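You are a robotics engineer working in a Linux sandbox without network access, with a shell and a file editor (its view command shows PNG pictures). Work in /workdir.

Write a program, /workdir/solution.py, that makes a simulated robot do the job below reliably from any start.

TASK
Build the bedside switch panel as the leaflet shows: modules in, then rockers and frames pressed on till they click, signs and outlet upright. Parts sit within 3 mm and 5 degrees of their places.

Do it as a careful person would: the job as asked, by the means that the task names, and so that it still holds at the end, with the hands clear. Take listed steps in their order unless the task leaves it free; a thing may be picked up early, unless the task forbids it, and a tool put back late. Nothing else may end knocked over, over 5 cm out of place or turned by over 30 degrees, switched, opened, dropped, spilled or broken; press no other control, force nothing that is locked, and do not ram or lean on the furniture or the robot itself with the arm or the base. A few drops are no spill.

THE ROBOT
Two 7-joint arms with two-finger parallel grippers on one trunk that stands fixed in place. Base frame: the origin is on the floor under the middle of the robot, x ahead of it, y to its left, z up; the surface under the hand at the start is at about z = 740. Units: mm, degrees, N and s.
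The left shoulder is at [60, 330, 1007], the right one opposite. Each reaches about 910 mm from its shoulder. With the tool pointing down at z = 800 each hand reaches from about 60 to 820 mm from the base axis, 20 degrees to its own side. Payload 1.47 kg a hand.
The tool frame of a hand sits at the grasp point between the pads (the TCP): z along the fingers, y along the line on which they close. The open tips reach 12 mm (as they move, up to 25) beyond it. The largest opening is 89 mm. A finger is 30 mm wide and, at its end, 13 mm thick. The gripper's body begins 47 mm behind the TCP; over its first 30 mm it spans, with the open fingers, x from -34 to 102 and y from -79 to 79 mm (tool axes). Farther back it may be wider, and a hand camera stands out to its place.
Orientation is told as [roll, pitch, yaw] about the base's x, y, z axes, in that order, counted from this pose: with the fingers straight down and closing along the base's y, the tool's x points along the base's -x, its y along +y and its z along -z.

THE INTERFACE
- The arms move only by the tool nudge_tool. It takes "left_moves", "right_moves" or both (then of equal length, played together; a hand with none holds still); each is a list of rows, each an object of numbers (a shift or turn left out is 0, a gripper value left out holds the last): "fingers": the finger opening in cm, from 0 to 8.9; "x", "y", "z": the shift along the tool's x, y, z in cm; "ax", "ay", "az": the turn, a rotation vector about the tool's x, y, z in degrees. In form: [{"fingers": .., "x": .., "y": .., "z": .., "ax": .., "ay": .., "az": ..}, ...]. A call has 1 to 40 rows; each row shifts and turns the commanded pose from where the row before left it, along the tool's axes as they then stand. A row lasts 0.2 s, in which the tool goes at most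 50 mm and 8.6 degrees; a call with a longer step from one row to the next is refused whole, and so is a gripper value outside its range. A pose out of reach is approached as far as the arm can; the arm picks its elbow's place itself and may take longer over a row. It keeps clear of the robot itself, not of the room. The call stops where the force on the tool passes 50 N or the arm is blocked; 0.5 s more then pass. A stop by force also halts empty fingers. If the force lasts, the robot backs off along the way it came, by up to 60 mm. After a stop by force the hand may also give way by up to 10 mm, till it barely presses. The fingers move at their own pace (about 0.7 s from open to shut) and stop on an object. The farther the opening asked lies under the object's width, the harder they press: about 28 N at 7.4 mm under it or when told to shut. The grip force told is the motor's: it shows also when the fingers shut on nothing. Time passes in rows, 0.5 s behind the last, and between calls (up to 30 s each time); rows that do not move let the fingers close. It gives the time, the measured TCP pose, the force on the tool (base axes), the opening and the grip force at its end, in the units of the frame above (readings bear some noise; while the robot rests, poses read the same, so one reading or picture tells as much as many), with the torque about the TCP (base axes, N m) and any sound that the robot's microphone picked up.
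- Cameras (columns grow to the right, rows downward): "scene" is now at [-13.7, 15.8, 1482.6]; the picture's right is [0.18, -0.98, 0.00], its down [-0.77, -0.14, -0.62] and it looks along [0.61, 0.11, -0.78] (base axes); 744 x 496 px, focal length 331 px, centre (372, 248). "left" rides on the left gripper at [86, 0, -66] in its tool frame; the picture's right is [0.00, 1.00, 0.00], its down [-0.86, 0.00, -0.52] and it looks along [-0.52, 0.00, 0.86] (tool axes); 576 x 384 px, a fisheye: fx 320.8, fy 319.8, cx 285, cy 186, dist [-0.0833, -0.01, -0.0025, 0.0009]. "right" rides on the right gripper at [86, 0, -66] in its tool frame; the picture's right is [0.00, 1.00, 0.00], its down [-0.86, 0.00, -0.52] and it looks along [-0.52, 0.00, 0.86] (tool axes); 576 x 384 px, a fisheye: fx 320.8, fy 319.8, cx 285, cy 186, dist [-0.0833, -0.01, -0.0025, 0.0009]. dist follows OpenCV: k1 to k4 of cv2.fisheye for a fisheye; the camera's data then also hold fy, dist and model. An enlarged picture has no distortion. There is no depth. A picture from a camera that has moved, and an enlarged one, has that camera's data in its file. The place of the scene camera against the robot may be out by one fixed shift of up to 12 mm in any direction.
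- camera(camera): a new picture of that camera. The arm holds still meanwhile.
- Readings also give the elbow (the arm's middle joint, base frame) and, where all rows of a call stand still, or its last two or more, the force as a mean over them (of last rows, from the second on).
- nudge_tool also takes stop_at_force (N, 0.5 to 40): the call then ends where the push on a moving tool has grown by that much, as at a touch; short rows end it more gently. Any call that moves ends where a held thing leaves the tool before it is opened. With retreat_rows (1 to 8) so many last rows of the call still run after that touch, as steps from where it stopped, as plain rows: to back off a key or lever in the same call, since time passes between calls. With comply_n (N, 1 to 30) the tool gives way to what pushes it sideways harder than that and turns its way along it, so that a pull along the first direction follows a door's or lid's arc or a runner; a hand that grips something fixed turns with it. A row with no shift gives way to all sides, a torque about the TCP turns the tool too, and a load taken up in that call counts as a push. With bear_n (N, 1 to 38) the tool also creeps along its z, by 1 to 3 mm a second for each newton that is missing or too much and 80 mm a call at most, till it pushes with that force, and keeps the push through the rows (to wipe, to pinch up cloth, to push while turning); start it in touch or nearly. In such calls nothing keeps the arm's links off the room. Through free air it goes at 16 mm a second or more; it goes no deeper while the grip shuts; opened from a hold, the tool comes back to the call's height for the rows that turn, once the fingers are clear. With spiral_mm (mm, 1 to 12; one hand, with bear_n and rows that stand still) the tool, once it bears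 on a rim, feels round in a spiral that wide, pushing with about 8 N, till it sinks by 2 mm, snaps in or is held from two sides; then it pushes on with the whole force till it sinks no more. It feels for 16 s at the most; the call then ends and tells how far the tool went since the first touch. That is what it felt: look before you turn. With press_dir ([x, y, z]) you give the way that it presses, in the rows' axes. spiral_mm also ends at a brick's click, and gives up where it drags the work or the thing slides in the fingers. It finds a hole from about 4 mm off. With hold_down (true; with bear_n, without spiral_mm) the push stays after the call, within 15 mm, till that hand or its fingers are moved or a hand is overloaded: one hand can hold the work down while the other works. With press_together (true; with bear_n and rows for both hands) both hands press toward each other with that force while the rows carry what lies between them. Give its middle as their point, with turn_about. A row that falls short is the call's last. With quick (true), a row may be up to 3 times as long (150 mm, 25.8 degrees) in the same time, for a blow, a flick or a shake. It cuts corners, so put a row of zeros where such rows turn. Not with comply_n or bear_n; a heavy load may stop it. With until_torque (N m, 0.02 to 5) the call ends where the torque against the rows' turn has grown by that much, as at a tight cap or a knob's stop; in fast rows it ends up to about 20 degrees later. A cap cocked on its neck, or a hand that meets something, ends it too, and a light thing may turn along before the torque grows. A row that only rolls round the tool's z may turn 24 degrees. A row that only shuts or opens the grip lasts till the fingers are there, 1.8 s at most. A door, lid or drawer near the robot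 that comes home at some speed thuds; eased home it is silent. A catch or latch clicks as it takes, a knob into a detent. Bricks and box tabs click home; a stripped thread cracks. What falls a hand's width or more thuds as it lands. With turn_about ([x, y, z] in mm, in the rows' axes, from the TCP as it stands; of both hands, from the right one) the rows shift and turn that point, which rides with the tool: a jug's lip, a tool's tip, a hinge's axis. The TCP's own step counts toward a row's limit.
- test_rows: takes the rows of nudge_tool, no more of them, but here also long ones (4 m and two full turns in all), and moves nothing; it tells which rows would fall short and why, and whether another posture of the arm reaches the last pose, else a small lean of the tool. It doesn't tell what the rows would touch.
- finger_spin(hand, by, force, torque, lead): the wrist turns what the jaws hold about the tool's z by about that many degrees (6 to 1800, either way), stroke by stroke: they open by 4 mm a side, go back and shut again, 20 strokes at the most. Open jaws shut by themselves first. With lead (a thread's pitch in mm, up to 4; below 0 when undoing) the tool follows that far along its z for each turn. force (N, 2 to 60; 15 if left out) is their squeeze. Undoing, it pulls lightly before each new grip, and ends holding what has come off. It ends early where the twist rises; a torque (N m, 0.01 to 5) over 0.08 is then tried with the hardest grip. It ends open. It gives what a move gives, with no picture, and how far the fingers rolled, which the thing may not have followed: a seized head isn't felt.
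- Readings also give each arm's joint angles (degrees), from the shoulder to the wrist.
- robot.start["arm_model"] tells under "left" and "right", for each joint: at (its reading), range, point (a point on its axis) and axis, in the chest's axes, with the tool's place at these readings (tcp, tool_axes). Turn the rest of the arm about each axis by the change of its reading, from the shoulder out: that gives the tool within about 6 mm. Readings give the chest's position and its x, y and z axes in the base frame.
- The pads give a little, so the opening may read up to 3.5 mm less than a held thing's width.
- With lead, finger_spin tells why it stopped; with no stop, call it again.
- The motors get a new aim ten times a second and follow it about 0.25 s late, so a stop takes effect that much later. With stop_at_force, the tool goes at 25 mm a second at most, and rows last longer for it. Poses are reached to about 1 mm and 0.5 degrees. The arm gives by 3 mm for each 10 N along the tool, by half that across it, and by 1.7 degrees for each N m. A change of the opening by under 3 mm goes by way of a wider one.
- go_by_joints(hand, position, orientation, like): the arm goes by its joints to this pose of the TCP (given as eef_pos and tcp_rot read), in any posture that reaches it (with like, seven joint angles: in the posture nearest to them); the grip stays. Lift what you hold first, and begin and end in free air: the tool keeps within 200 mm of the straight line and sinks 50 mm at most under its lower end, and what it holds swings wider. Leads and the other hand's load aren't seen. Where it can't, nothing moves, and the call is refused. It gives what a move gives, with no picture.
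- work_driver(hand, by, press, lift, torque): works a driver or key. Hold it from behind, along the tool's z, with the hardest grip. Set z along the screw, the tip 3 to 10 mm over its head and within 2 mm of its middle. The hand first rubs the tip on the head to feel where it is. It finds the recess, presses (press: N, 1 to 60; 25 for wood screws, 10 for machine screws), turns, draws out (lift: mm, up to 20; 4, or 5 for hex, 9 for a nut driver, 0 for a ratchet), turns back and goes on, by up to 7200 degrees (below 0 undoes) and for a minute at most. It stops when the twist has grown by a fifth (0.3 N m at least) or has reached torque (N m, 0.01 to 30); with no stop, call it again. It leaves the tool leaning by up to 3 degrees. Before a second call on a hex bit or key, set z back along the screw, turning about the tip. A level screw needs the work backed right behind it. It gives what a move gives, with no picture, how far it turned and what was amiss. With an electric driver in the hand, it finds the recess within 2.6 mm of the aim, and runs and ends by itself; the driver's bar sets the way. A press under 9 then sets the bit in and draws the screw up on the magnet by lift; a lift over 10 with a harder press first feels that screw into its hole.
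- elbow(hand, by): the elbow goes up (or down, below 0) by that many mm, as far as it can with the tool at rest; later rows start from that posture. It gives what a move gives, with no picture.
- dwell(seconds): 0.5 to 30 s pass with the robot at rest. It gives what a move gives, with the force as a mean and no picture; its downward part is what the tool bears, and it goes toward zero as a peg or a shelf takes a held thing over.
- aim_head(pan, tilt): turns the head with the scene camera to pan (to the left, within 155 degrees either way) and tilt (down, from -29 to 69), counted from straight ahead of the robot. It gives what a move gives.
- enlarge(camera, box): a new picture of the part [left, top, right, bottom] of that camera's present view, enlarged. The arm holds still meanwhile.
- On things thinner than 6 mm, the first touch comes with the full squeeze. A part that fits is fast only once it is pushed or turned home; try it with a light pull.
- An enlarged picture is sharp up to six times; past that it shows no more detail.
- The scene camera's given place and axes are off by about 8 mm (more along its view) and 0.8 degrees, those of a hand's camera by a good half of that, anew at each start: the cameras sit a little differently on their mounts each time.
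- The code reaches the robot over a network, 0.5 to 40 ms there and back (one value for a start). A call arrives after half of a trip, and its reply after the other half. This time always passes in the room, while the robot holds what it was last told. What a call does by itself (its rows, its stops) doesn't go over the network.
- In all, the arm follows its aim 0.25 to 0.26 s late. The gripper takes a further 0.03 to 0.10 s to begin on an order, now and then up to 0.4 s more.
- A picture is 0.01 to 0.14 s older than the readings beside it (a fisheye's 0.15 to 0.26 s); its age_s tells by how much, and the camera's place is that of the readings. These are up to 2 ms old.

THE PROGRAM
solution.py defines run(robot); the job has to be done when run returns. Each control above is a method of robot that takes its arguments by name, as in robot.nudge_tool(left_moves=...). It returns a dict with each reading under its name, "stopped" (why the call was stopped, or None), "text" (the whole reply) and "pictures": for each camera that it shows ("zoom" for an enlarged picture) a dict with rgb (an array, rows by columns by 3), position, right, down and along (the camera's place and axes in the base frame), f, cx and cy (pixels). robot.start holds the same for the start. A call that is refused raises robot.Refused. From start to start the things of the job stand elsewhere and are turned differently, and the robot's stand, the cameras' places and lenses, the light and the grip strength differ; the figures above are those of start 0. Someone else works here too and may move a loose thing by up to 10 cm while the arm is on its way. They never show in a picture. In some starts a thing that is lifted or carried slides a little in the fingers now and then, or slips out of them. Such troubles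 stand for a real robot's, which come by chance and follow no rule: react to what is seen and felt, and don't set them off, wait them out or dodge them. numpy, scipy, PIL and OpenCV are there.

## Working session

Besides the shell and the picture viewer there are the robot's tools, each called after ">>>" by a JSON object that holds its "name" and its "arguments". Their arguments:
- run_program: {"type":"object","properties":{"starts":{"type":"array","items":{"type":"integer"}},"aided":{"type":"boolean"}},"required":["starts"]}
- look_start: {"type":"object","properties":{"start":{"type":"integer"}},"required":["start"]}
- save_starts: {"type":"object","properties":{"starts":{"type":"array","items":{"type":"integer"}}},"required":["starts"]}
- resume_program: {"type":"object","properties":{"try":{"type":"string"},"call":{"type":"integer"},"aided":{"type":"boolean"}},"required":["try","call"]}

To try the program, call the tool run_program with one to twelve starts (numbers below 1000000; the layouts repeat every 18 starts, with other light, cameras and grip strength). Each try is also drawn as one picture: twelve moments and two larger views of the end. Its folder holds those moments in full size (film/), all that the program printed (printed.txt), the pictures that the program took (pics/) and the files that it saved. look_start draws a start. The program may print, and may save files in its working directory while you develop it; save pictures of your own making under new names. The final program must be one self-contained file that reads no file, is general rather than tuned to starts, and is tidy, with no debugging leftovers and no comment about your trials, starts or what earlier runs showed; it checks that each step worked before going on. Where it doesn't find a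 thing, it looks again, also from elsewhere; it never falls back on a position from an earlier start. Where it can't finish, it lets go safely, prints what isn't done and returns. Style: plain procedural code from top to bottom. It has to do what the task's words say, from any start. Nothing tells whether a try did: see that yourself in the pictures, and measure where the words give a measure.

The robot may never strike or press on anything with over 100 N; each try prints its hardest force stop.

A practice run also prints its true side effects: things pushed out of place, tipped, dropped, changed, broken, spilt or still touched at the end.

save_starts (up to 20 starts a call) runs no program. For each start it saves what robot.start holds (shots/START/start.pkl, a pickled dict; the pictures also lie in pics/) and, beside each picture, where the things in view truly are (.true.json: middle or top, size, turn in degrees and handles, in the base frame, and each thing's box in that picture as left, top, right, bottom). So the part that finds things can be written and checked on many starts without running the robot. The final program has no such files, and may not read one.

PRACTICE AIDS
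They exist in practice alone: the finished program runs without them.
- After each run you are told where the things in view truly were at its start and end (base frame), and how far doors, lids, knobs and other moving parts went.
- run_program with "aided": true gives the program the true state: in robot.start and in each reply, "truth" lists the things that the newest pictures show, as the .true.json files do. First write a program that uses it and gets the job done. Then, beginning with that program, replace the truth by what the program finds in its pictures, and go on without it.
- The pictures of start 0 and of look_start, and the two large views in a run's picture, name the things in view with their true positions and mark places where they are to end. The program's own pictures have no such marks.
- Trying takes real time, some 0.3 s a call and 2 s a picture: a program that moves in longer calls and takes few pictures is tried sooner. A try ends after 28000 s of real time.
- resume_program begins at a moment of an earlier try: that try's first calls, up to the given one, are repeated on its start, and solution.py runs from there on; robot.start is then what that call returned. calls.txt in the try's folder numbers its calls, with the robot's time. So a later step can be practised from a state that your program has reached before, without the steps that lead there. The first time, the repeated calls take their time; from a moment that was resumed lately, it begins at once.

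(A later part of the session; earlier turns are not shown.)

```bash
cd /workdir; cat src/01_head.py src/02_models.py src/03_vision.py
```

```text
"""Builds the bedside switch panel: modules in, then rockers, then frames pressed on.

The head camera finds the panel and the parts. The hand cameras, calibrated on the panel, measure
each part before it is gripped, in the fingers over its place, and again once it is in. A part
that leans, lies, is hemmed in or is out of one hand's reach is first put down on a free spot.

Units are mm, degrees, N and s; a pose is a 4 x 4 matrix. The axes of the panel and of each part
are: x to the right, y toward the upper edge, z out of the face.
"""
import itertools
import math
from types import SimpleNamespace as Record

import cv2
import numpy as np
from numpy.lib.stride_tricks import sliding_window_view
from scipy.optimize import least_squares
from scipy.spatial import ConvexHull
from scipy.spatial.transform import Rotation


# ---------------------------------------------------------------- geometry

X, Y, Z = np.eye(3)
CORNERS = np.array(list(itertools.product((0, 1), repeat=3)))


def changed(record, **fields):
    return Record(**{**vars(record), **fields})


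def among(record, records):
    return any(one is record for one in records)


def turn(vector):
    return cv2.Rodrigues(np.radians(np.asarray(vector, float)))[0]


def turn_vector(axes):
    return Rotation.from_matrix(axes[:3, :3]).as_rotvec(degrees=True)


def pose(place=(0, 0, 0), axes=np.eye(3)):
    result = np.eye(4)
    result[:3, :3], result[:3, 3] = axes[:3, :3], place
    return result


def inverse(at):
    return pose(-at[:3, :3].T @ at[:3, 3], at[:3, :3].T)


def moved(at, points):
    return points @ at[:3, :3].T + at[:3, 3]


def shifted(at, by):
    return pose(at[:3, 3] + by, at)


def length(vectors):
    return np.linalg.norm(vectors, axis=-1)


def wrapped(angle):
    return (angle + 180) % 360 - 180


def bearing(vector):
    return math.degrees(math.atan2(vector[1], vector[0]))


def angle_between(first, second):
    return math.degrees(math.atan2(length(np.cross(first, second)), np.dot(first, second)))


def alike(first, second, distance, angle):
    return length((first - second)[:3, 3]) < distance and length(turn_vector(inverse(first) @ second)) < angle


def turn_between(first, second):
    """The shortest turn, as a vector, that takes one direction to another."""
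    axis = np.cross(first, second) + 1e-9 * np.cross(first, (1, 2, 3))
    return axis / length(axis) * angle_between(first, second)


def distinct(poses, count, distance, angle):
    """The first so many poses that are not like an earlier one."""
    chosen = []
    for at in poses:
        if len(chosen) < count and not any(alike(at, other, distance, angle) for other in chosen):
            chosen.append(at)
    return chosen


def block(width, depth, low, high, x=0.0, y=0.0):
    """A box along the axes, as its lowest and highest corner."""
    return np.array([[x - width / 2, y - depth / 2, low], [x + width / 2, y + depth / 2, high]])


def corners(blocks):
    return np.reshape(blocks, (-1, 2, 3))[:, CORNERS, [0, 1, 2]].reshape(-1, 3)


def edges(*blocks):
    """The edges of boxes or flat rectangles, each as its two ends."""
    pairs = [(a, b) for a in range(8) for b in range(a) if a ^ b in (1, 2, 4)]
    found = np.unique(np.concatenate([corners(one)[pairs] for one in blocks]), axis=0)
    return found[length(found[:, 0] - found[:, 1]) > 0]


def hidden(points, eyes, blocks):
    """For each eye, which of the points lie behind one of the blocks."""
    points = np.ascontiguousarray(points.T[:, None], np.float32)
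    paces = 1 / (np.ascontiguousarray(np.reshape(eyes, (-1, 3)).T[..., None], np.float32) - points + 1e-6)
    result = np.zeros(paces.shape[1:], bool)
    for low, high in np.asarray(blocks, np.float32)[..., None, None]:
        first, second = (low + 0.02 - points) * paces, (high - 0.02 - points) * paces
        enter, leave = np.minimum(first, second).max(0), np.maximum(first, second).min(0)
        result |= (enter < leave) & (leave > 0) & (enter < 1)
    return result if np.ndim(eyes) > 1 else result[0]


# ---------------------------------------------------------------- the things and the leaflet's plan

TABLE_TOP, MAT_TOP, PANEL_TOP = 740.0, 750.0, 778.0
BAYS = (-133.5, -44.5, 44.5, 133.5)


def shape(painted, lines, spacing=4.0):
    """A thing to look for: sample points along its lines and on the faces of its painted blocks."""
    points, ways, shares = [], [], []
    for start, end in lines:
        size = length(end - start)
        count = max(1, round(size / spacing))
        points += [start + (end - start) * (k + 0.5) / count for k in range(count)]
        ways += [(end - start) / size] * count
        shares += [size / count] * count
    spots, facings, paints = [], [], []
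    for paint, (low, high) in painted:
        for axis, side in itertools.product(range(3), (0, 1)) if paint else ():
            size = np.where(np.arange(3) == axis, 1, high - low)
            counts = np.ceil(size / (1.6 * spacing)).astype(int)
            if size.min() >= 1:
                grid = low + (np.indices(counts).reshape(3, -1).T + 0.5) / counts * size
                grid[:, axis] = (low, high)[side][axis]
                spots += list(grid)
                facings += [np.eye(3)[axis] * size.prod() / len(grid)] * len(grid)
                paints += [PAINTS.index(paint)] * len(grid)
    blocks = np.array([one for _, one in painted]).reshape(-1, 2, 3)
    return Record(blocks=blocks, corners=corners(blocks), points=np.array(points), ways=np.array(ways),
                  shares=np.array(shares), spots=np.reshape(spots, (-1, 3)),
                  facings=np.reshape(facings, (-1, 3)), paints=np.array(paints, int))


def part_shape(family, painted, lines, hull, grip, bars=()):
    """A part also has a hull; handles, which are blocks of it with an axis along which fingers can close on them;
    and rests, which are the directions in it that point up as it lies on level ground."""
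    result = shape(painted, lines)
    result.family, result.hull, result.handles = family, np.array(hull), [(grip, 1), (grip, 0), *bars]
    result.middle = np.array([0, 0, result.hull[:, 1, 2].max() / 2])
    result.rests = -np.unique(ConvexHull(corners(hull)).equations[:, :3].round(2), axis=0)
    return result


def switch_module(width):
    body, flange, toggle = block(width - 2.6, 41.4, 0, 22.1), block(width, 48.5, 22.1, 29.7), block(8, 13.6, 29.7, 34)
    return part_shape("module", [("grey", body), ("grey", flange), ("cream", toggle)],
                      edges(body, flange, toggle), [body, flange, toggle], flange)


def outlet_module():
    body, face = block(56.7, 41.4, 0, 22.3), block(59.9, 50, 22.3, 36)
    slots = [block(2.5, 8.5, 36, 36, 0, -2)] + [block(4.5, 7, 36, 36, x, 13) for x in (-7.5, 7.5)]
    slants = [[[side * 6 + gap, -10, 36], [side * 10 + gap, -17.5, 36]] for side in (-1, 1) for gap in (-1.3, 1.3)]
    holes = [("dark", one + [[0, 0, 0], [0, 0, 0.1]]) for one in slots]
    return part_shape("outlet", [("grey", body), ("white", face)] + holes,
                      np.concatenate([edges(body, face, *slots), slants]), [body, face], face)


def rocker(width, colour):
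    plate, sign, dash = block(width, 50, 0, 8), block(width, 38, 7.8, 8, 0, 6), block(width / 2, 3, 7.8, 8, 0, -19.1)
    border = [[[-width / 2, -13, 8], [width / 2, -13, 8]]]
    prints = edges(block(width / 2, 3, 8, 8, 0, -19.1), block(9, 15, 0, 0))
    return part_shape("rocker", [("white", block(width, 50, 0, 7.9)), (colour, sign), ("dark", dash)],
                      np.concatenate([edges(plate), border, prints]), [plate], plate)


def cover_frame():
    bars = [block(85.8, 17.15, 0, 12, 0, y) for y in (-34.325, 34.325)]
    bars += [block(12.2, 51.5, 0, 12, x) for x in (-36.8, 36.8)]
    outside = block(85.8, 85.8, 0, 12)
    return part_shape("frame", [("white", bar) for bar in bars], edges(outside, block(61.4, 51.5, 0, 12)),
                      bars, outside, zip(bars, (1, 1, 0, 0)))


PAINTS = ("grey", "cream", "white", "dark", "red", "green", "blue", "orange", "yellow", "purple")
SHAPES = {
    "wide module": switch_module(29.05), "narrow module": switch_module(19.05), "outlet": outlet_module(),
    "red rocker": rocker(29.5, "red"), "green rocker": rocker(29.5, "green"), "blue rocker": rocker(29.5, "blue"),
    "orange rocker": rocker(29.5, "orange"), "yellow rocker": rocker(19.5, "yellow"),
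    "purple rocker": rocker(19.5, "purple"), "frame": cover_frame()}

PANEL_BODY = block(398.7, 119.2, -28, 0)
PANEL_WALLS = np.array([block(398.7, 119.2, -28, -22)] + [block(398.7, 37, -28, 0, 0, y) for y in (-41.1, 41.1)]
                       + [block(29, 119.2, -28, 0, x) for x in (-184, -89, 0, 89, 184)])
RAILS = [block(72, 15.3, 0, 0, x, y) for x in BAYS for y in (-30.25, 30.25)]
LABEL = block(90, 11, 0, 0, 0, -51.8)
PANEL = shape([(None, PANEL_BODY)], edges(*RAILS, LABEL, block(398.7, 119.2, 0, 0)))
MAT_BODY = block(778, 315.6, -10, 0)
TABLE_AREA = block(1000, 580, -10, -10, -60, 90)
MAT = shape([], edges(block(778, 315.6, 0, 0), block(768, 305.6, 0, 0)), 10)
LEAFLET_BODY, LEAFLET_LEAN = block(423, 302, -6, 0, 0, 151), 60
LEAFLET = shape([], edges(block(423, 302, 0, 0, 0, 151)), 8)
LEAFLET_FOOT = shape([], np.array([[[-211.5, 0, 0], [211.5, 0, 0]]]
                                  + [[[x, 0, 0], [x, 120, 0]] for x in (-211.5, 211.5)]))


def seat_for(kind, x, offset=0.0):
    """A part's place in the panel, the height from which it is guided, and how far off its middle it is
    gripped, so that the fingers pass the neighbour that is already in."""
    family = SHAPES[kind].family
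    depth, rim = {"module": (-22, 0), "outlet": (-22, 0), "rocker": (8, 12), "frame": (0, 16)}[family]
    return Record(kind=kind, at=pose((x, 0, depth)), guided=rim - depth, offset=offset,
                  clicks=family in ("rocker", "frame"))


WIDE_PLACES = [(bay + x, offset) for bay in BAYS[:2] for x, offset in ((-15.2, 0), (15.2, 4.5))]
NARROW_PLACES = [(BAYS[2], 0), (BAYS[2] - 20.3, -9), (BAYS[2] + 20.3, 9)]
LEAFLET_STEPS = [
    [seat_for("wide module", *place) for place in WIDE_PLACES],
    [seat_for("outlet", BAYS[3])] + [seat_for("narrow module", *place) for place in NARROW_PLACES],
    [seat_for(colour + " rocker", *place) for colour, place in zip(("red", "green", "blue", "orange"), WIDE_PLACES)],
    [seat_for(colour + " rocker", *place) for colour, place in zip(("yellow", "yellow", "purple"), NARROW_PLACES)],
    [seat_for("frame", bay) for bay in BAYS]]


# ---------------------------------------------------------------- pictures

DOWNWARD = np.diag([1.0, -1.0, -1.0])


def logarithm(rgb):
    return np.log(rgb.astype(np.float32) + 20)


def view_of(picture):
    """A picture with its pinhole camera. It is kept as logarithms, so that shade only adds a constant.

    Screens are blocks that hide part of it; backdrops are known things on which something may lie."""
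    u, _, v = np.linalg.svd(np.array([picture["right"], picture["down"], picture["along"]]).T)
    return Record(image=logarithm(picture["rgb"]), eye=pose(picture["position"], u @ v), f=picture["f"],
                  centre=np.array([picture["cx"], picture["cy"]]) - 0.5, screens=[], backdrops=[], white=np.zeros(3))


def project(view, points):
    local = (points - view.eye[:3, 3]) @ view.eye[:3, :3]
    return local[..., :2] / np.maximum(local[..., 2:], 1e-3) * view.f + view.centre


def rays(view, pixels):
    local = np.concatenate([(pixels - view.centre) / view.f, np.ones_like(pixels[..., :1])], -1)
    return local @ view.eye[:3, :3].T


def on_level(view, pixels, level):
    ways = rays(view, np.asarray(pixels, float))
    return view.eye[:3, 3] + ways * (level - view.eye[2, 3]) / ways[..., 2:]


def lens(view):
    return np.array([[view.f, 0, view.centre[0]], [0, view.f, view.centre[1]], [0, 0, 1]])


def redrawn(view, axes, f, centre, size):
    """The view as another camera at the same place would see it; not a number where it shows nothing."""
    result = changed(view, eye=pose(view.eye[:3, 3], axes), f=f, centre=np.asarray(centre, float))
    warp = lens(result) @ axes.T @ view.eye[:3, :3] @ np.linalg.inv(lens(view))
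    result.image = cv2.warpPerspective(view.image, warp, tuple(int(n) for n in size), borderValue=(np.nan,) * 3)
    return result


def from_above(view, middle, reach, scale=1.5):
    """The view redrawn so that the level plane through the middle shows true to a scale, in pixels a millimetre."""
    offset = (middle - view.eye[:3, 3]) @ DOWNWARD
    half = np.ceil(np.broadcast_to(reach, 2) * scale)
    fineness = view.f / length(offset) / scale
    if fineness > 1.5:
        view = changed(view, image=cv2.GaussianBlur(view.image, (0, 0), 0.35 * fineness))
    return changed(redrawn(view, DOWNWARD, scale * offset[2], half - scale * offset[:2], 2 * half + 1), scale=scale)


def stitched(whole, tiles):
    """One sharp view from enlarged tiles, each brought to the exposure of the whole picture."""
    f = tiles[0].f
    centres = np.array([tile.centre * f / tile.f for tile in tiles])
    centre = centres.max(0)
    size = centre - centres.min(0) + tiles[0].image.shape[1::-1]
    result = redrawn(whole, whole.eye[:3, :3], f, centre, size)
    for tile in tiles:
        image = redrawn(tile, whole.eye[:3, :3], f, centre, size).image
        own, wanted = (np.exp(one[::4, ::4, 1]) - 20 for one in (image, result.image))
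        lit = (own > 40) & (own < 245) & (wanted > 0)
        gain = float(np.median(wanted[lit] / own[lit])) if lit.any() else 1.0
        np.copyto(result.image, logarithm((np.exp(image) - 20) * gain), where=np.isfinite(image))
    return result


def sample(image, pixels):
    pixels = pixels.astype(np.float32)
    return cv2.remap(image, pixels[..., 0], pixels[..., 1], cv2.INTER_LINEAR, borderValue=(np.nan,) * 3)


def in_sight(view, thing, at, points):
    """Which of a thing's points neither the thing itself nor a screen or a backdrop hides."""
    eye = view.eye[:3, 3]
    clear = ~hidden(points, moved(inverse(at), eye), thing.blocks)
    for place, blocks in view.screens + [(place, one.blocks) for place, one in view.backdrops]:
        clear &= ~hidden(moved(inverse(place) @ at, points), moved(inverse(place), eye), blocks)
    return clear


def match_edges(view, thing, at, radius):
    """Pairs a thing's edge points with the picture's nearest edges, at most a radius (mm) away.

    Gives the points, the normals of the planes through the camera and those edges, and weights."""
    clear = in_sight(view, thing, at, thing.points)
    points, ways, shares = thing.points[clear], thing.ways[clear], thing.shares[clear]
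    if len(points) == 0:
        return points, points, shares
    pixels = project(view, moved(at, points))
    along = project(view, moved(at, points + ways)) - pixels
    scales = view.f / length(moved(at, points) - view.eye[:3, 3])
    along /= length(along)[:, None] + 1e-9
    across = along[:, ::-1] * [1, -1]
    spans = np.maximum(radius * scales, 2.0)
    steps = np.arange(-math.ceil(min(spans.max(), 40)) - 3, math.ceil(min(spans.max(), 40)) + 3.1, 0.5)
    lines = pixels[:, None] + steps[:, None] * across[:, None]
    strides = (along * np.maximum(0.4 * scales, 0.8)[:, None])[:, None]
    profiles = np.mean([sample(view.image, lines + k * strides) for k in (-2, -1, 0, 1, 2)], axis=0)
    slope = np.gradient(np.exp(-0.5 * (np.arange(-5, 6) / 1.6) ** 2) / 4)[None]
    strengths = np.nan_to_num(length(cv2.filter2D(profiles, -1, slope))) * 2
    peaks = (strengths > np.roll(strengths, 1, 1)) & (strengths >= np.roll(strengths, -1, 1))
    peaks &= (np.abs(steps) <= spans[:, None]) & (strengths > 0.012)
    merits = peaks * np.sqrt(np.minimum(strengths, 0.25)) * np.exp(-(steps / spans[:, None]) ** 2)
    best, rows = merits.argmax(1), np.arange(len(points))
    before, peak, after = (strengths[rows, best + k] for k in (-1, 0, 1))
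    offsets = steps[best] + 0.25 * (before - after) / np.minimum(before - 2 * peak + after, -1e-9)
    found = merits[rows, best] > 0
    spots = (pixels + offsets[:, None] * across)[found]
    normals = np.cross(rays(view, spots), rays(view, spots + along[found]))
    return points[found], normals / length(normals)[:, None], (shares * np.minimum(peak / 0.06, 1))[found]


def fit(thing, guess, views, radii, spread, anchor=np.eye(4), level=None):
    """Moves a thing from a guessed pose till its edges lie on those of the views.

    The spread tells how far it may shift and turn along the axes of the anchor, a pose in the thing's
    frame. A level (height, spread) tells where its lowest corner rests."""
    base, state = guess @ anchor, np.zeros(6)
    spread = np.asarray(spread, float)
    at = guess
    for radius in radii:
        matches = [(view.eye[:3, 3], view.f, *match_edges(view, thing, at, radius)) for view in views]
        for _ in range(3):
            pivot = moved(at, anchor[:3, 3])
            rows, misses = [np.diag(1 / spread)], [state / spread]
            for eye, f, points, normals, weights in matches:
                places = moved(at, points)
                miss = ((places - eye) * normals).sum(1)
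                noise = np.maximum(radius / 3, 0.6 * length(places - eye) / f)
                weights = np.sqrt(weights / 8 / (1 + (miss / noise) ** 2) ** 2) / noise
                rows.append(levers(base, places - pivot, normals) * weights[:, None])
                misses.append(miss * weights)
            if level:
                places = moved(at, thing.corners)
                lowest = places[places[:, 2] < places[:, 2].min() + 1.5].mean(0)
                rows.append(levers(base, (lowest - pivot)[None], Z[None]) / level[1])
                misses.append([(places[:, 2].min() - level[0]) / level[1]])
            state -= np.linalg.lstsq(np.concatenate(rows), np.concatenate(misses), rcond=None)[0]
            at = base @ pose(state[:3], turn(state[3:])) @ inverse(anchor)
    return at


def levers(axes, arms, normals):
    """How fast points leave their planes as a thing shifts along the axes and turns about them."""
    return np.hstack([normals @ axes[:3, :3], np.radians(np.cross(arms, normals) @ axes[:3, :3])])


def agreement(view, thing, at, within):
    """The share of a thing's edges in sight that the picture shows at their place."""
    points, normals, weights = match_edges(view, thing, at, 1.5 * within)
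    close = np.abs(((moved(at, points) - view.eye[:3, 3]) * normals).sum(1)) < within
    shown = np.isfinite(sample(view.image, project(view, moved(at, thing.points))[None])[0, :, 0])
    return weights[close].sum() / max(thing.shares[shown & in_sight(view, thing, at, thing.points)].sum(), 40)
```

```bash
cd /workdir; cat src/04_find.py src/05_arms.py
```

```text
# ---------------------------------------------------------------- finding things in pictures

EDGE_WAYS = 8
COLOURS = {"red": (5, 1.0), "orange": (36, 1.2), "yellow": (54, 1.4), "green": (132, 0.68), "blue": (208, 0.95),
           "purple": (276, 0.6)}


def ramp(values, zero, one):
    return np.clip((values - zero) / (one - zero), 0, 1)


def paint_maps(view, close=False):
    """For each paint, how much each pixel looks like it, from 0 to 1.

    From close by the edges tell enough, and the paints are judged mildly, for the hand's shade and for glare."""
    image = np.nan_to_num(view.image - view.white.astype(np.float32))
    red, green, blue = np.moveaxis(cv2.GaussianBlur(image, (0, 0), 0.8), 2, 0)
    warmth, tint = red - blue, green - (red + blue) / 2
    hue, depth = np.degrees(np.arctan2(1.732 * (green - blue), 2 * red - green - blue)), np.hypot(0.866 * warmth, tint)
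    above_ground = green - cv2.blur(green, (31, 31))
    plain = ramp(np.abs(tint), 0.11, 0.05)
    maps = {"grey": plain * ramp(warmth, -0.14, -0.07) * ramp(warmth, 0.12, 0.05),
            "white": plain * ramp(np.abs(warmth), 0.17, 0.08) * ramp(above_ground, -0.5, 0),
            "cream": ramp(above_ground, 0.05, 0.2) * ramp(depth, 0.35, 0.2), "dark": ramp(above_ground, -0.1, -0.4)}
    if close:
        pale = ramp(np.abs(tint), 0.16, 0.08) * ramp(warmth, -0.35, -0.2) * ramp(warmth, 0.5, 0.3)
        maps["grey"] = maps["white"] = pale
    glare = 0.8 * ramp(np.nan_to_num(view.image).min(2), 5.35, 5.5)
    for paint, (own_hue, own_depth) in COLOURS.items():
        tolerance = ((24, 9) if close else (14, 7)) if own_hue < 60 else (35, 20)
        enough = ramp(depth, 0.08, 0.25) if close else ramp(depth / own_depth, 0.35, 0.6)
        maps[paint] = np.maximum(enough * ramp(np.abs(wrapped(hue - own_hue)), *tolerance), glare * close)
    return maps


def crests_of(view):
    """For each pixel, how plainly an edge runs through it, and which way, from 0 to EDGE_WAYS."""
    image = cv2.GaussianBlur(view.image, (0, 0), 0.6)
    dx, dy = (np.nan_to_num(cv2.Sobel(image, -1, k, 1 - k)) / 8 for k in (1, 0))
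    crests = cv2.Canny(*(np.int16(d * 4000) for d in (dx, dy)), 20, 40, L2gradient=True) > 0
    xx, yy, xy = (dx * dx).sum(2), (dy * dy).sum(2), (dx * dy).sum(2)
    return crests * ramp(np.sqrt(xx + yy), 0.008, 0.05), (np.arctan2(2 * xy, xx - yy) / np.pi + 1) * EDGE_WAYS / 2


def evidence(view, close=False):
    """Layers, sharp and soft, that tell for each pixel how much it speaks for an edge of each way and for each paint.

    The edges of a backdrop, and lines longer than any part, count for little."""
    known = cv2.erode(np.isfinite(view.image[..., 0]).astype(np.uint8), np.ones((7, 7)))
    for place, blocks in view.screens:
        known[silhouette(view, place, np.asarray(blocks) + [[-0.7], [0.7]])] = 0
    strength, way = crests_of(view)
    rulings = cv2.HoughLinesP(cv2.dilate(np.uint8(strength > 0.8), np.ones((3, 3))), 1, np.pi / 720, 120,
                              minLineLength=105 * view.scale, maxLineGap=2) if close else None
    explained = [] if rulings is None else list(rulings.reshape(-1, 2, 2))
    behind, plainness = np.zeros((0, 3)), np.zeros(0)
    for place, thing in view.backdrops:
        shown = in_sight(view, thing, place, thing.points)
        behind = moved(place, thing.points[shown])
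        plainness = np.nan_to_num(sample(cv2.dilate(strength, np.ones((3, 3))), project(view, behind)[None])[0])
        ends = project(view, behind[:, None] + (thing.ways[shown] @ place[:3, :3].T)[:, None] * [[-2], [2]])
        explained += list(np.round(ends.clip(-1e4, 1e4)).astype(np.int32))
    explained = cv2.polylines(np.zeros_like(known), explained, False, 1, 3)
    strength = np.where(explained, np.minimum(strength, 0.35), strength)
    clutter = np.minimum(cv2.GaussianBlur(strength, (0, 0), 1.0) * 2.5, 1)
    maps = paint_maps(view, close)
    sharp = np.empty((EDGE_WAYS + len(PAINTS), *known.shape), np.float32)
    for k, paint in enumerate(PAINTS, EDGE_WAYS):
        sharp[k] = (2 * maps.pop(paint) - 1 - clutter * (paint in ("grey", "white"))) * known
    soft = sharp[:, ::2, ::2].copy()
    for k in range(EDGE_WAYS):
        line = strength * ramp(np.abs((way - k + EDGE_WAYS / 2) % EDGE_WAYS - EDGE_WAYS / 2), 1.4, 0.7)
        sharp[k], wide = ((np.minimum(cv2.GaussianBlur(line, (0, 0), blur) * 2.6 * blur, 1) - 0.4) * known
                          for blur in (1.1, 2.2))
        soft[k] = wide[::2, ::2]
    return Record(view=view, sharp=sharp, soft=soft, known=known, behind=behind, plainness=plainness)


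def silhouette(view, at, blocks):
    mask = np.zeros(view.image.shape[:2], np.uint8)
    for one in blocks:
        outline = np.clip(project(view, moved(at, corners(one))), -1e4, 1e4)
        cv2.fillConvexPoly(mask, cv2.convexHull(np.round(outline * 8).astype(np.int32)), 1, shift=3)
    return mask > 0


def probes(view, thing, poses):
    """For each pose: the pixel, the evidence layer and the weight of each of a thing's sample points."""
    axes, places = poses[:, :3, :3], poses[:, None, :3, 3]
    eyes = (view.eye[:3, 3] - places) @ axes
    points = np.concatenate([thing.points, thing.spots])
    pixels = project(view, points @ axes.transpose(0, 2, 1) + places)
    along = project(view, (thing.points + thing.ways) @ axes.transpose(0, 2, 1) + places)
    along -= pixels[:, :len(thing.points)]
    ways = np.round(np.arctan2(along[..., 1], along[..., 0]) / np.pi * EDGE_WAYS).astype(int) % EDGE_WAYS
    layers = np.hstack([ways, np.tile(thing.paints + EDGE_WAYS, (len(poses), 1))])
    sights = eyes / length(eyes)[..., None]
    weights = np.hstack([thing.shares * np.sqrt(1 - (sights[:, 0] @ thing.ways.T) ** 2),
                         0.06 * np.abs(sights[:, 0] @ thing.facings.T)])
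    return pixels, layers, weights * ~hidden(points, eyes[:, 0], thing.blocks)


def worth(maps, thing, at):
    """How much the picture speaks for a thing at a pose, and which share that is of the most it could.

    Edges of the backdrop that show where the thing would cover them speak against it."""
    (pixels,), (layers,), (weights,) = probes(maps.view, thing, at[None])
    columns, rows = np.clip(np.round(pixels).astype(int), 0, np.array(maps.known.shape[::-1]) - 1).T
    most, back = weights * np.where(layers < EDGE_WAYS, 0.6, 1), inverse(at)
    shown = maps.known[rows, columns]
    if maps.view.backdrops:
        shown = shown * in_sight(maps.view, thing, at, np.concatenate([thing.points, thing.spots]))
    covered = hidden(moved(back, maps.behind), moved(back, maps.view.eye[:3, 3]), thing.hull + [[1.5], [-1.5]])
    total = (weights * shown) @ maps.sharp[layers, rows, columns] - max(4 * (maps.plainness - 0.35) @ covered, 0)
    return total, total / max(most @ shown, 0.4 * most.sum())


def support(maps, thing, poses):
    """Roughly how much the picture speaks for a thing at each of many poses."""
    pixels, layers, weights = probes(maps.view, thing, poses)
    columns, rows = np.clip(np.round(pixels / 2).astype(int), 0, np.array(maps.soft.shape[:0:-1]) - 1).T
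    return (weights * maps.soft[layers, rows.T, columns.T]).sum(1)


def sweep(maps, thing, poses, reach):
    """Slides each pose about within reach and gives them at their best places, the best first."""
    pace = 2 / maps.view.scale
    steps = round(reach / pace)
    windows = sliding_window_view(maps.soft, (2 * steps + 1,) * 2, (1, 2))
    results = []
    for at, pixels, layers, weights in zip(poses, *probes(maps.view, thing, np.array(poses))):
        columns, rows = np.round(pixels / 2).astype(int).T - steps
        use = (weights > 0) & (rows >= 0) & (columns >= 0) & (rows < windows.shape[1]) & (columns < windows.shape[2])
        totals = np.tensordot(weights[use].astype(np.float32), windows[layers[use], rows[use], columns[use]], 1)
        row, column = np.unravel_index(totals.argmax(), totals.shape)
        results.append((totals.max(), shifted(at, np.array([column - steps, steps - row, 0]) * pace)))
    return sorted(results, key=lambda result: -result[0])


def levelled(at, height):
    return pose((at[0, 3], at[1, 3], height), turn(Z * bearing(at[:3, 0])))


def rough_panel(view):
    """Where the panel is in a view: a red plate but for its bays and its label."""
    scale = 0.25
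    above = from_above(view, np.array([520, 60, PANEL_TOP]), (520, 720), 4 * scale)
    redness = ramp(np.nan_to_num(above.image[..., 0] - above.image[..., 1]), 0.25, 0.5)
    redness = cv2.resize(redness, None, fx=0.25, fy=0.25, interpolation=cv2.INTER_AREA)
    layers = [(PANEL_BODY, 1), (LABEL, -3)] + [(block(60, 76, 0, 0, x), -1.2) for x in BAYS]
    best = []
    for yaw in range(0, 360, 4):
        pattern = np.zeros((111, 111), np.float32)
        for one, value in layers:
            outline = (corners(one) @ turn(Z * yaw).T @ DOWNWARD)[:, :2] * scale + 55
            cv2.fillConvexPoly(pattern, cv2.convexHull(np.round(outline * 8).astype(np.int32)), value, shift=3)
        _, score, _, spot = cv2.minMaxLoc(cv2.matchTemplate(redness, pattern, cv2.TM_CCORR))
        best.append((score, yaw, spot))
    score, yaw, spot = max(best)
    return pose(on_level(above, (np.array(spot) + 55.375) * 4, PANEL_TOP), turn(Z * yaw)), score


def find_leaflet(view, mat):
    """The pose of the leaflet, which leans back behind the mat."""
    guess = mat @ pose((0, 240, -8))
    maps = evidence(from_above(view, guess[:3, 3], (330, 400), 0.8))
    poses = [guess @ pose(axes=turn(Z * yaw) @ turn(X * LEAFLET_LEAN)) for yaw in range(-20, 21)]
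    standing, found = pose(axes=turn(X * -LEAFLET_LEAN)), []
    for _, at in sweep(maps, LEAFLET_FOOT, poses, 100)[:5]:
        for _ in range(2):
            at = fit(LEAFLET, at, [view], (12, 8, 5, 3, 2), (12, 12, 1, 0.5, 0.2, 2), standing)
        found.append((agreement(view, LEAFLET, at, 2.5), at))
    return max(found, key=lambda one: one[0])[1]


def inside(at, body, points, margin=0.0):
    """Which points lie over a level block that is grown by a margin."""
    local = moved(inverse(at), points)[..., :2]
    return ((local > body[0, :2] - margin) & (local < body[1, :2] + margin)).all(-1)


def ground(job, points, margin=0.0):
    return np.select([inside(job.panel, PANEL_BODY, points, margin), inside(job.mat, MAT_BODY, points, margin)],
                     [PANEL_TOP, MAT_TOP], TABLE_TOP)


def lowest(thing, at):
    return moved(at, thing.corners)[:, 2].min()


def lean(thing, at):
    """How far a thing is from resting on level ground by itself."""
    return min(angle_between(at[2, :3], up) for up in thing.rests)


def usual_tips(thing, fallen):
    """The ways in which a part mostly rests: upright, leaning, on a side and, after a fall, on an end or its face."""
    leans = [Y * angle for angle in (-38, -19, 19, 38)] + [X * angle for angle in (-17, 17)]
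    if thing.family == "frame":
        return [Z * 0, X * 10, X * -10, Y * 10, Y * -10]
    if thing.family == "rocker":
        return [Z * 0, Y * 180, Y * 90, Y * -90] + leans + [X * 90, X * -90, X * 45, X * -45] * fallen
    others = [Y * 87, Y * -87, X * 80, X * -80, Y * 165, Y * -165, Y * 50, Y * -50, X * 45, X * -45]
    if thing.family == "outlet":
        return [Z * 0] + leans[1:3] + leans[4:] + others * fallen
    return [Z * 0, Y * 87, Y * 72] + leans[1:3] + leans[4:] + others[2::2] * fallen


def all_tips(thing, count=100):
    """Tips at even steps that bring every side of a part up; a module's ends look alike, and a frame stays flat."""
    heights = np.linspace(1, -1, count)
    around = np.arange(count) * math.pi * (3 - math.sqrt(5))
    ups = np.c_[np.c_[np.cos(around), np.sin(around)] * np.sqrt(1 - heights ** 2)[:, None], heights]
    ups = np.concatenate([ups[ups[:, 1] >= 0] if thing.family == "module" else ups, thing.rests])
    return [turn_between(up, Z) for up in ups if thing.family != "frame" or up[2] > 0.6]


def attitudes(thing, tips):
    """Each tip, turned in steps about the vertical till the part looks the same again."""
    def yaws(tip):
        if thing.family == "frame":
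            return range(0, 180, 6)
        return range(0, 180 if thing.family == "module" and length(tip) < 20 else 360, 10)

    return [turn(Z * yaw) @ turn(tip) for tip in tips for yaw in yaws(tip)]


def likely_poses(maps, thing, spot, reach, fallen, count):
    """The best few poses of a part within reach of a spot. One that fell is tried in every attitude where it may be."""
    def swept(middle, tips, reach):
        return sweep(maps, thing, [pose(middle - axes @ thing.middle, axes) for axes in attitudes(thing, tips)], reach)

    ranked = swept(spot, usual_tips(thing, fallen), reach)
    result = distinct([at for _, at in ranked[:60]], count, 30, 18)
    if fallen:
        for place in distinct([pose(moved(at, thing.middle)) for _, at in ranked], 1 + reach // 30, 25, 360):
            result += distinct([at for _, at in swept(place[:3, 3], all_tips(thing), 16)[:60]], count, 10, 14)
    return result


def lowered(eye, thing, at, level):
    """A pose slid along the line of sight till the thing's lowest corner is at a level."""
    sight = moved(at, thing.middle) - eye[:3, 3]
    return shifted(at, sight * (level - lowest(thing, at)) / sight[2])


def built(job):
    return [(job.panel, PANEL_WALLS)] + seated(job)


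def perches(job, view, thing, at):
    """The levels at which a part that is seen in a pose may rest: on the ground about it, or on the backdrop."""
    levels = list(np.unique(ground(job, moved(at, thing.middle) + 35 * (2 * CORNERS - 1))))
    if view.backdrops:
        heights = PANEL_TOP + np.arange(30.5, -22, -2)
        poses = np.array([lowered(view.eye, thing, at, height) for height in heights])
        meets = gaps(poses, thing.hull, built(job)) < -2
        levels += [heights[meets.argmax()] + 3] if meets.any() else []
    return levels


def strangeness(job, view, thing, at, level):
    """A toll on poses in which a part would be off the table, float, lean on nothing or reach into its support."""
    points = moved(at, np.concatenate([thing.points, thing.corners]))
    middle = moved(at, thing.middle)
    if not inside(job.mat, TABLE_AREA, middle):
        return math.inf
    sunk = (np.minimum(ground(job, points, -3), MAT_TOP) - points[:, 2]).max()
    gap = gaps(at[None], thing.hull, built(job))[0]
    floats = ground(job, middle, 4) < level and (gap > 3 or not view.backdrops)
    free = np.ptp(ground(job, points, 6)) == 0 and level == MAT_TOP
    leaning = ramp(lean(thing, at), 4, 8) * (0.25 if free else 0.04)
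    return 0.04 * max(sunk - 2.5, 0) + 0.15 * max(-gap - 3, 0) + 0.3 * floats + leaning


def bedded(view, thing, at, level, flat):
    """A close fit, made good by what is known: the part rests on the ground, perhaps flat."""
    start, tip = (levelled(at, at[2, 3]), 0.1) if flat else (at, 10)
    return fit(thing, lowered(view.eye, thing, start, level), [view], (3, 2, 1.2, 0.8), (8, 8, 8, tip, tip, 10),
               pose(thing.middle, start[:3, :3].T), (level, 0.3))


def judged(job, views, sights, kind, at, level):
    """A fit with its marks: the evidence for it, the share that this is of the most, and how well its edges agree."""
    thing = SHAPES[kind]
    total, quality = np.mean([worth(maps, thing, at) for maps in sights], 0)
    toll = strangeness(job, views[0], thing, at, level)
    return Record(kind=kind, at=at, level=level, eye=views[0].eye, worth=total - abs(total) * min(toll, 0.8),
                  quality=quality * ramp(toll, 1.3, 0.3),
                  agreement=np.mean([agreement(view, thing, at, 0.8) for view in views]))


def ranked(fits, count):
    """The best few fits that are not like a better one."""
    fits = sorted(fits, key=lambda found: -found.worth)
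    poses = distinct([found.at for found in fits], count, 12, 15)
    return [found for found in fits if among(found.at, poses)]


def locate(job, kinds, view, spot, reach, guesses=(), fallen=False):
    """The few fits of parts of these kinds that best explain the view about a spot; the best first."""
    def fitted(kind, start, level):
        thing = SHAPES[kind]
        tip = 10 if close or np.abs(start[2, :3]).max() < 0.996 or level == TABLE_TOP else 2
        at = fit(thing, lowered(view.eye, thing, start, level), [view], radii, (8, 8, 8, tip, tip, 10),
                 pose(thing.middle, start[:3, :3].T), (level, depth))
        return judged(job, [view], [maps], kind, at, level)

    close = length(spot - view.eye[:3, 3]) < 270
    maps = evidence(from_above(view, spot, reach + 95), close)
    radii, depth = ((4, 3, 2, 1.2, 0.8), 4.0 if view.backdrops else 2.0) if close else ((3, 2, 1.5), 0.3)
    fits = [fitted(kind, start, level) for kind in kinds
            for start in [*guesses, *likely_poses(maps, SHAPES[kind], spot, reach, fallen, 5 + 2 * close)]
            for level in perches(job, view, SHAPES[kind], start)]
    best = max(fits, key=lambda found: found.worth)
    if close and best.agreement < 0.9:
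        fits += [fitted(best.kind, pose(middle_of(best), turn(way * 9)) @ pose(-middle_of(best)) @ best.at, best.level)
                 for way in (Z * 0, X, -X, Y, -Y, X + Y, X - Y, Y - X, -X - Y)]
        best = max(fits, key=lambda found: found.worth)
    thing, tilt = SHAPES[best.kind], angle_between(best.at[:3, 2], Z)
    level = min((TABLE_TOP, MAT_TOP, PANEL_TOP), key=lambda one: abs(one - lowest(thing, best.at)))
    if close and best.agreement > 0.6 and abs(lowest(thing, best.at) - level) < 4:
        for flat in (True, False) if tilt < 16 else (False,):
            other = judged(job, [view], [maps], best.kind, bedded(view, thing, best.at, level, flat), level)
            if other.agreement > best.agreement - 0.08 and (other.worth > 0.93 * best.worth or tilt < 6 or not flat):
                best.at = other.at
                break
    return ranked(fits, 5)


def blobs(mask, core, ring=None):
    """How well a round patch about each pixel is filled, less how well a ring around it is (radii in mm)."""
    distance = np.hypot(*np.mgrid[-60:61:2, -60:61:2])
    kernel = np.zeros_like(distance)
    for radii, sign in ((core, 1), (ring, -1)):
        if radii:
            patch = (distance >= radii[0]) & (distance <= radii[1])
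            kernel += sign * patch / patch.sum()
    return cv2.filter2D(mask, -1, kernel)


def strike_off(kinds, kind):
    """Takes a kind off a list, or else another of its family, since the part may have been mistaken."""
    like = [one for one in kinds if SHAPES[one].family == SHAPES[kind].family]
    if like:
        kinds.remove(kind if kind in like else like[0])


def survey(job, view, missing, fallen=False):
    """Looks for parts of the missing kinds on the table; the view's screens cover all that is known.

    Gives the parts that it found, and those that it is in doubt about."""
    middle = job.mat[:3, 3] + Z * 10
    above = from_above(view, middle, (330, 590), 1.0)
    maps = paint_maps(above)
    bright = ramp(np.nan_to_num(above.image[..., 1] - view.white[1], nan=-1), 0.06, 0.17)
    maps["white"] *= bright
    maps["grey"] *= (1 - bright) * ramp(np.nan_to_num(above.image[..., 1] - view.white[1], nan=-2), -1, -0.6)
    crests = cv2.Canny(np.uint8(np.nan_to_num(above.image - 3).clip(0, 2.55) * 100), 20, 50)
    busy = ramp(cv2.blur(crests / np.float32(255), (45, 45)), 0.03, 0.06)
    small = redrawn(above, DOWNWARD, above.f / 2, (above.centre - 0.5) / 2, np.array(bright.shape[::-1]) // 2)
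    maps = {paint: cv2.resize(one * busy, small.image.shape[1::-1], interpolation=cv2.INTER_AREA)
            for paint, one in maps.items()}
    rounds = [(["frame"], "white", (33, 43), (0, 22)), (["outlet"], "white", (0, 24), (48, 56))]
    rounds += [([paint + " rocker"], paint, (0, 10), (32, 40)) for paint in COLOURS]
    rounds += [(["wide module", "narrow module"], "grey", (0, 14), (40, 48))]
    rounds += [([paint + " rocker" for paint in COLOURS], "white", (0, 9), (32, 40))]
    missing, found, doubts = list(missing), [], []
    free = silhouette(small, job.mat, [TABLE_AREA + Z * 10]) & ~silhouette(small, job.leaflet, [LEAFLET_BODY])
    for kinds, paint, core, ring in rounds:
        tried = np.zeros(free.shape, np.uint8)
        failures = 0
        while failures < 5 and set(kinds) & set(missing):
            for place, blocks in view.screens:
                free &= ~silhouette(small, place, blocks)
            promise = blobs(maps[paint] * free, core, ring) * free * (tried == 0)
            _, top, _, pixel = cv2.minMaxLoc(promise)
            if top < 0.08:
                break
            spot = on_level(small, pixel, middle[2])
            wanted = [kind for kind in kinds if kind in missing or "module" in kind]
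            part = locate(job, wanted, view, spot, 20, (), fallen)[0]
            cv2.circle(tried, pixel, 12, 1, -1)
            TRACE.append((kinds, spot, top, part))  # DEBUG
            phantom = any(kind == part.kind and alike(at, part.at, 20, 360) for kind, at in job.phantoms)
            enough = 0.27 if part.agreement > 0.78 else 0.34 if face_up(part) else 0.42
            if phantom or part.quality < enough:
                doubts += [] if phantom else [part]
                failures += 1
                continue
            strike_off(missing, part.kind)
            found.append(part)
            view.screens.append((part.at, SHAPES[part.kind].hull))
    return found, doubts


TRACE = []  # DEBUG


# ---------------------------------------------------------------- the arms

SHOULDERS = {"left": np.array([60.0, 330, 1007]), "right": np.array([60.0, -330, 1007])}
SIDES = {"left": 1, "right": -1}
TOOL_DOWN = np.diag([-1.0, 1.0, -1.0])
WIDEST = 89.0
SQUEEZE = 7.5


def fingertip(opening):
    """How far the fingers reach beyond the TCP."""
    return float(np.interp(opening, (0, 20, 35, 50, 62, 75, 89), (24.5, 25.5, 24.8, 23, 20.7, 17.3, 12.3)))


def finger_blocks(narrow, wide):
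    """The room that the fingers take at all openings between two."""
    end, middle, stroke = fingertip(narrow), (narrow + wide) / 4, (wide - narrow) / 2
    return np.array([one for side in (-1, 1) for one in (
        block(30, 13 + stroke, end - 42, end, 0, side * (middle + 6.5)),
        block(40, 26 + stroke, -60, end - 38, 0, side * (middle + 19)))])


def call(job, control, **arguments):
    """Uses a control, keeps its readings, and listens: a catch snaps as it takes and pops as it lets go."""
    reply = getattr(job.robot, control)(**arguments)
    job.readings.update(reply)
    heard = str(reply.get("heard"))
    job.snaps += heard.count("snap") + heard.count("click")
    job.pops += heard.count("pop")
    return reply


def tool(job, hand):
    """The measured pose of a tool, corrected by what is known of that arm's error."""
    axes = Rotation.from_euler("xyz", job.readings[hand + "_tcp_rot"], degrees=True).as_matrix()
    return job.bias[hand] @ pose(job.readings[hand + "_eef_pos"], axes @ TOOL_DOWN)


def opening_of(job, hand):
    return job.readings[hand + "_opening"]


def posture(hand, at):
    """A tool's tip away from straight down, and its roll: at 0 its camera is on the side away from the shoulder."""
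    tip = turn_between(-Z, at[:3, 2])
    return tip, wrapped(bearing(turn(-tip) @ at[:3, 0]) - bearing(at[:3, 3] - SHOULDERS[hand]))


def tool_pose(hand, place, roll, tip=(0, 0, 0)):
    return pose(place, turn(tip) @ turn(Z * (roll + bearing(place - SHOULDERS[hand]) + 180)) @ TOOL_DOWN)


def between(hand, start, end, count):
    """Poses at even steps along a straight line; the wrist turns the way that keeps it off its stops."""
    (first_tip, first_roll), (last_tip, last_roll) = posture(hand, start), posture(hand, end)
    return [tool_pose(hand, start[:3, 3] + share * (end - start)[:3, 3], first_roll + share * (last_roll - first_roll),
                      first_tip + share * (last_tip - first_tip)) for share in np.linspace(0, 1, count + 1)]


def path(hand, start, end, step):
    """The poses after the start along a straight line, at steps short enough for rows."""
    count = max(1, math.ceil(length((end - start)[:3, 3]) / step))
    while True:
        poses = between(hand, start, end, count)
        largest = max(length(turn_vector(inverse(one) @ other)) for one, other in zip(poses, poses[1:]))
        if largest <= 8.4:
            return poses[1:]
        count = math.ceil(count * largest / 8.3)


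def rows_along(poses):
    steps = [inverse(one) @ other for one, other in zip(poses, poses[1:])]
    return [dict(zip(("x", "y", "z", "ax", "ay", "az"), np.r_[step[:3, 3] / 10, turn_vector(step)].tolist()))
            for step in steps]


def glide(job, hand, *targets, step=45.0, opening=None, **options):
    """Takes a tool along straight lines through the targets. Gives the reply of the last call."""
    poses = [job.aim[hand]]
    for target in targets:
        poses += path(hand, poses[-1], target, step)
    rows = rows_along(poses)
    if opening is not None:
        rows[0]["fingers"] = min(opening, WIDEST) / 10
    for first in range(0, len(rows), 40):
        reply = call(job, "nudge_tool", **{hand + "_moves": rows[first:first + 40]}, **options)
        if reply["stopped"] or "out of reach" in reply["text"]:
            job.aim[hand] = tool(job, hand)
            return reply
    job.aim[hand] = targets[-1]
    return reply


def go_by_joints(job, hand, target, like=None):
    """Goes to a pose in the posture nearest to a given one, else with the elbow up. Gives the reply, or None."""
    own, side = inverse(job.bias[hand]) @ target, SIDES[hand]
    angles = Rotation.from_matrix(own[:3, :3] @ TOOL_DOWN).as_euler("xyz", degrees=True)
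    elbow_up = [-side * bearing(target[:3, 3] - SHOULDERS[hand]), 0, 0, 130, 0, 30, side * posture(hand, target)[1]]
    try:
        reply = call(job, "go_by_joints", hand=hand, position=own[:3, 3].tolist(), orientation=angles.tolist(),
                     like=like or elbow_up)
    except job.robot.Refused:
        return None
    job.aim[hand] = tool(job, hand) if reply["stopped"] else target
    return reply


def swing(job, hand, target):
    """Crosses free air by the joints, in stages short enough to keep near the straight line.

    Tells whether nothing stopped it."""
    start = job.aim[hand]
    count = math.ceil(max(length((target - start)[:3, 3]) / 230, angle_between(start[:3, 2], target[:3, 2]) / 25, 1))
    return not any((go_by_joints(job, hand, stop) or glide(job, hand, stop))["stopped"]
                   for stop in between(hand, start, target, count)[1:])


def settle(job, hand, target, within):
    """The last few millimetres to a pose in free air; by its joints the arm gets there more exactly."""
    aim = target
    for _ in range(4):
        if not go_by_joints(job, hand, aim, job.readings[hand + "_joint angles"]):
            glide(job, hand, aim, step=5)
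        miss = (tool(job, hand) - target)[:3, 3] * (X + Y)
        if length(miss) < within:
            return
        aim = shifted(aim, -0.8 * np.clip(miss, -1.5, 1.5))


def set_fingers(job, hand, opening):
    call(job, "nudge_tool", **{hand + "_moves": [{"fingers": min(opening, WIDEST) / 10}]})


def bear(job, hand, force, rows=3, **options):
    """Pushes along the fingers with a force."""
    reply = call(job, "nudge_tool", **{hand + "_moves": [{}] * rows}, bear_n=force, **options)
    job.aim[hand] = tool(job, hand)
    return reply


def rest_pose(hand):
    return pose((200, 620 * SIDES[hand], 1060), turn(Z * -110 * SIDES[hand]) @ TOOL_DOWN)
```

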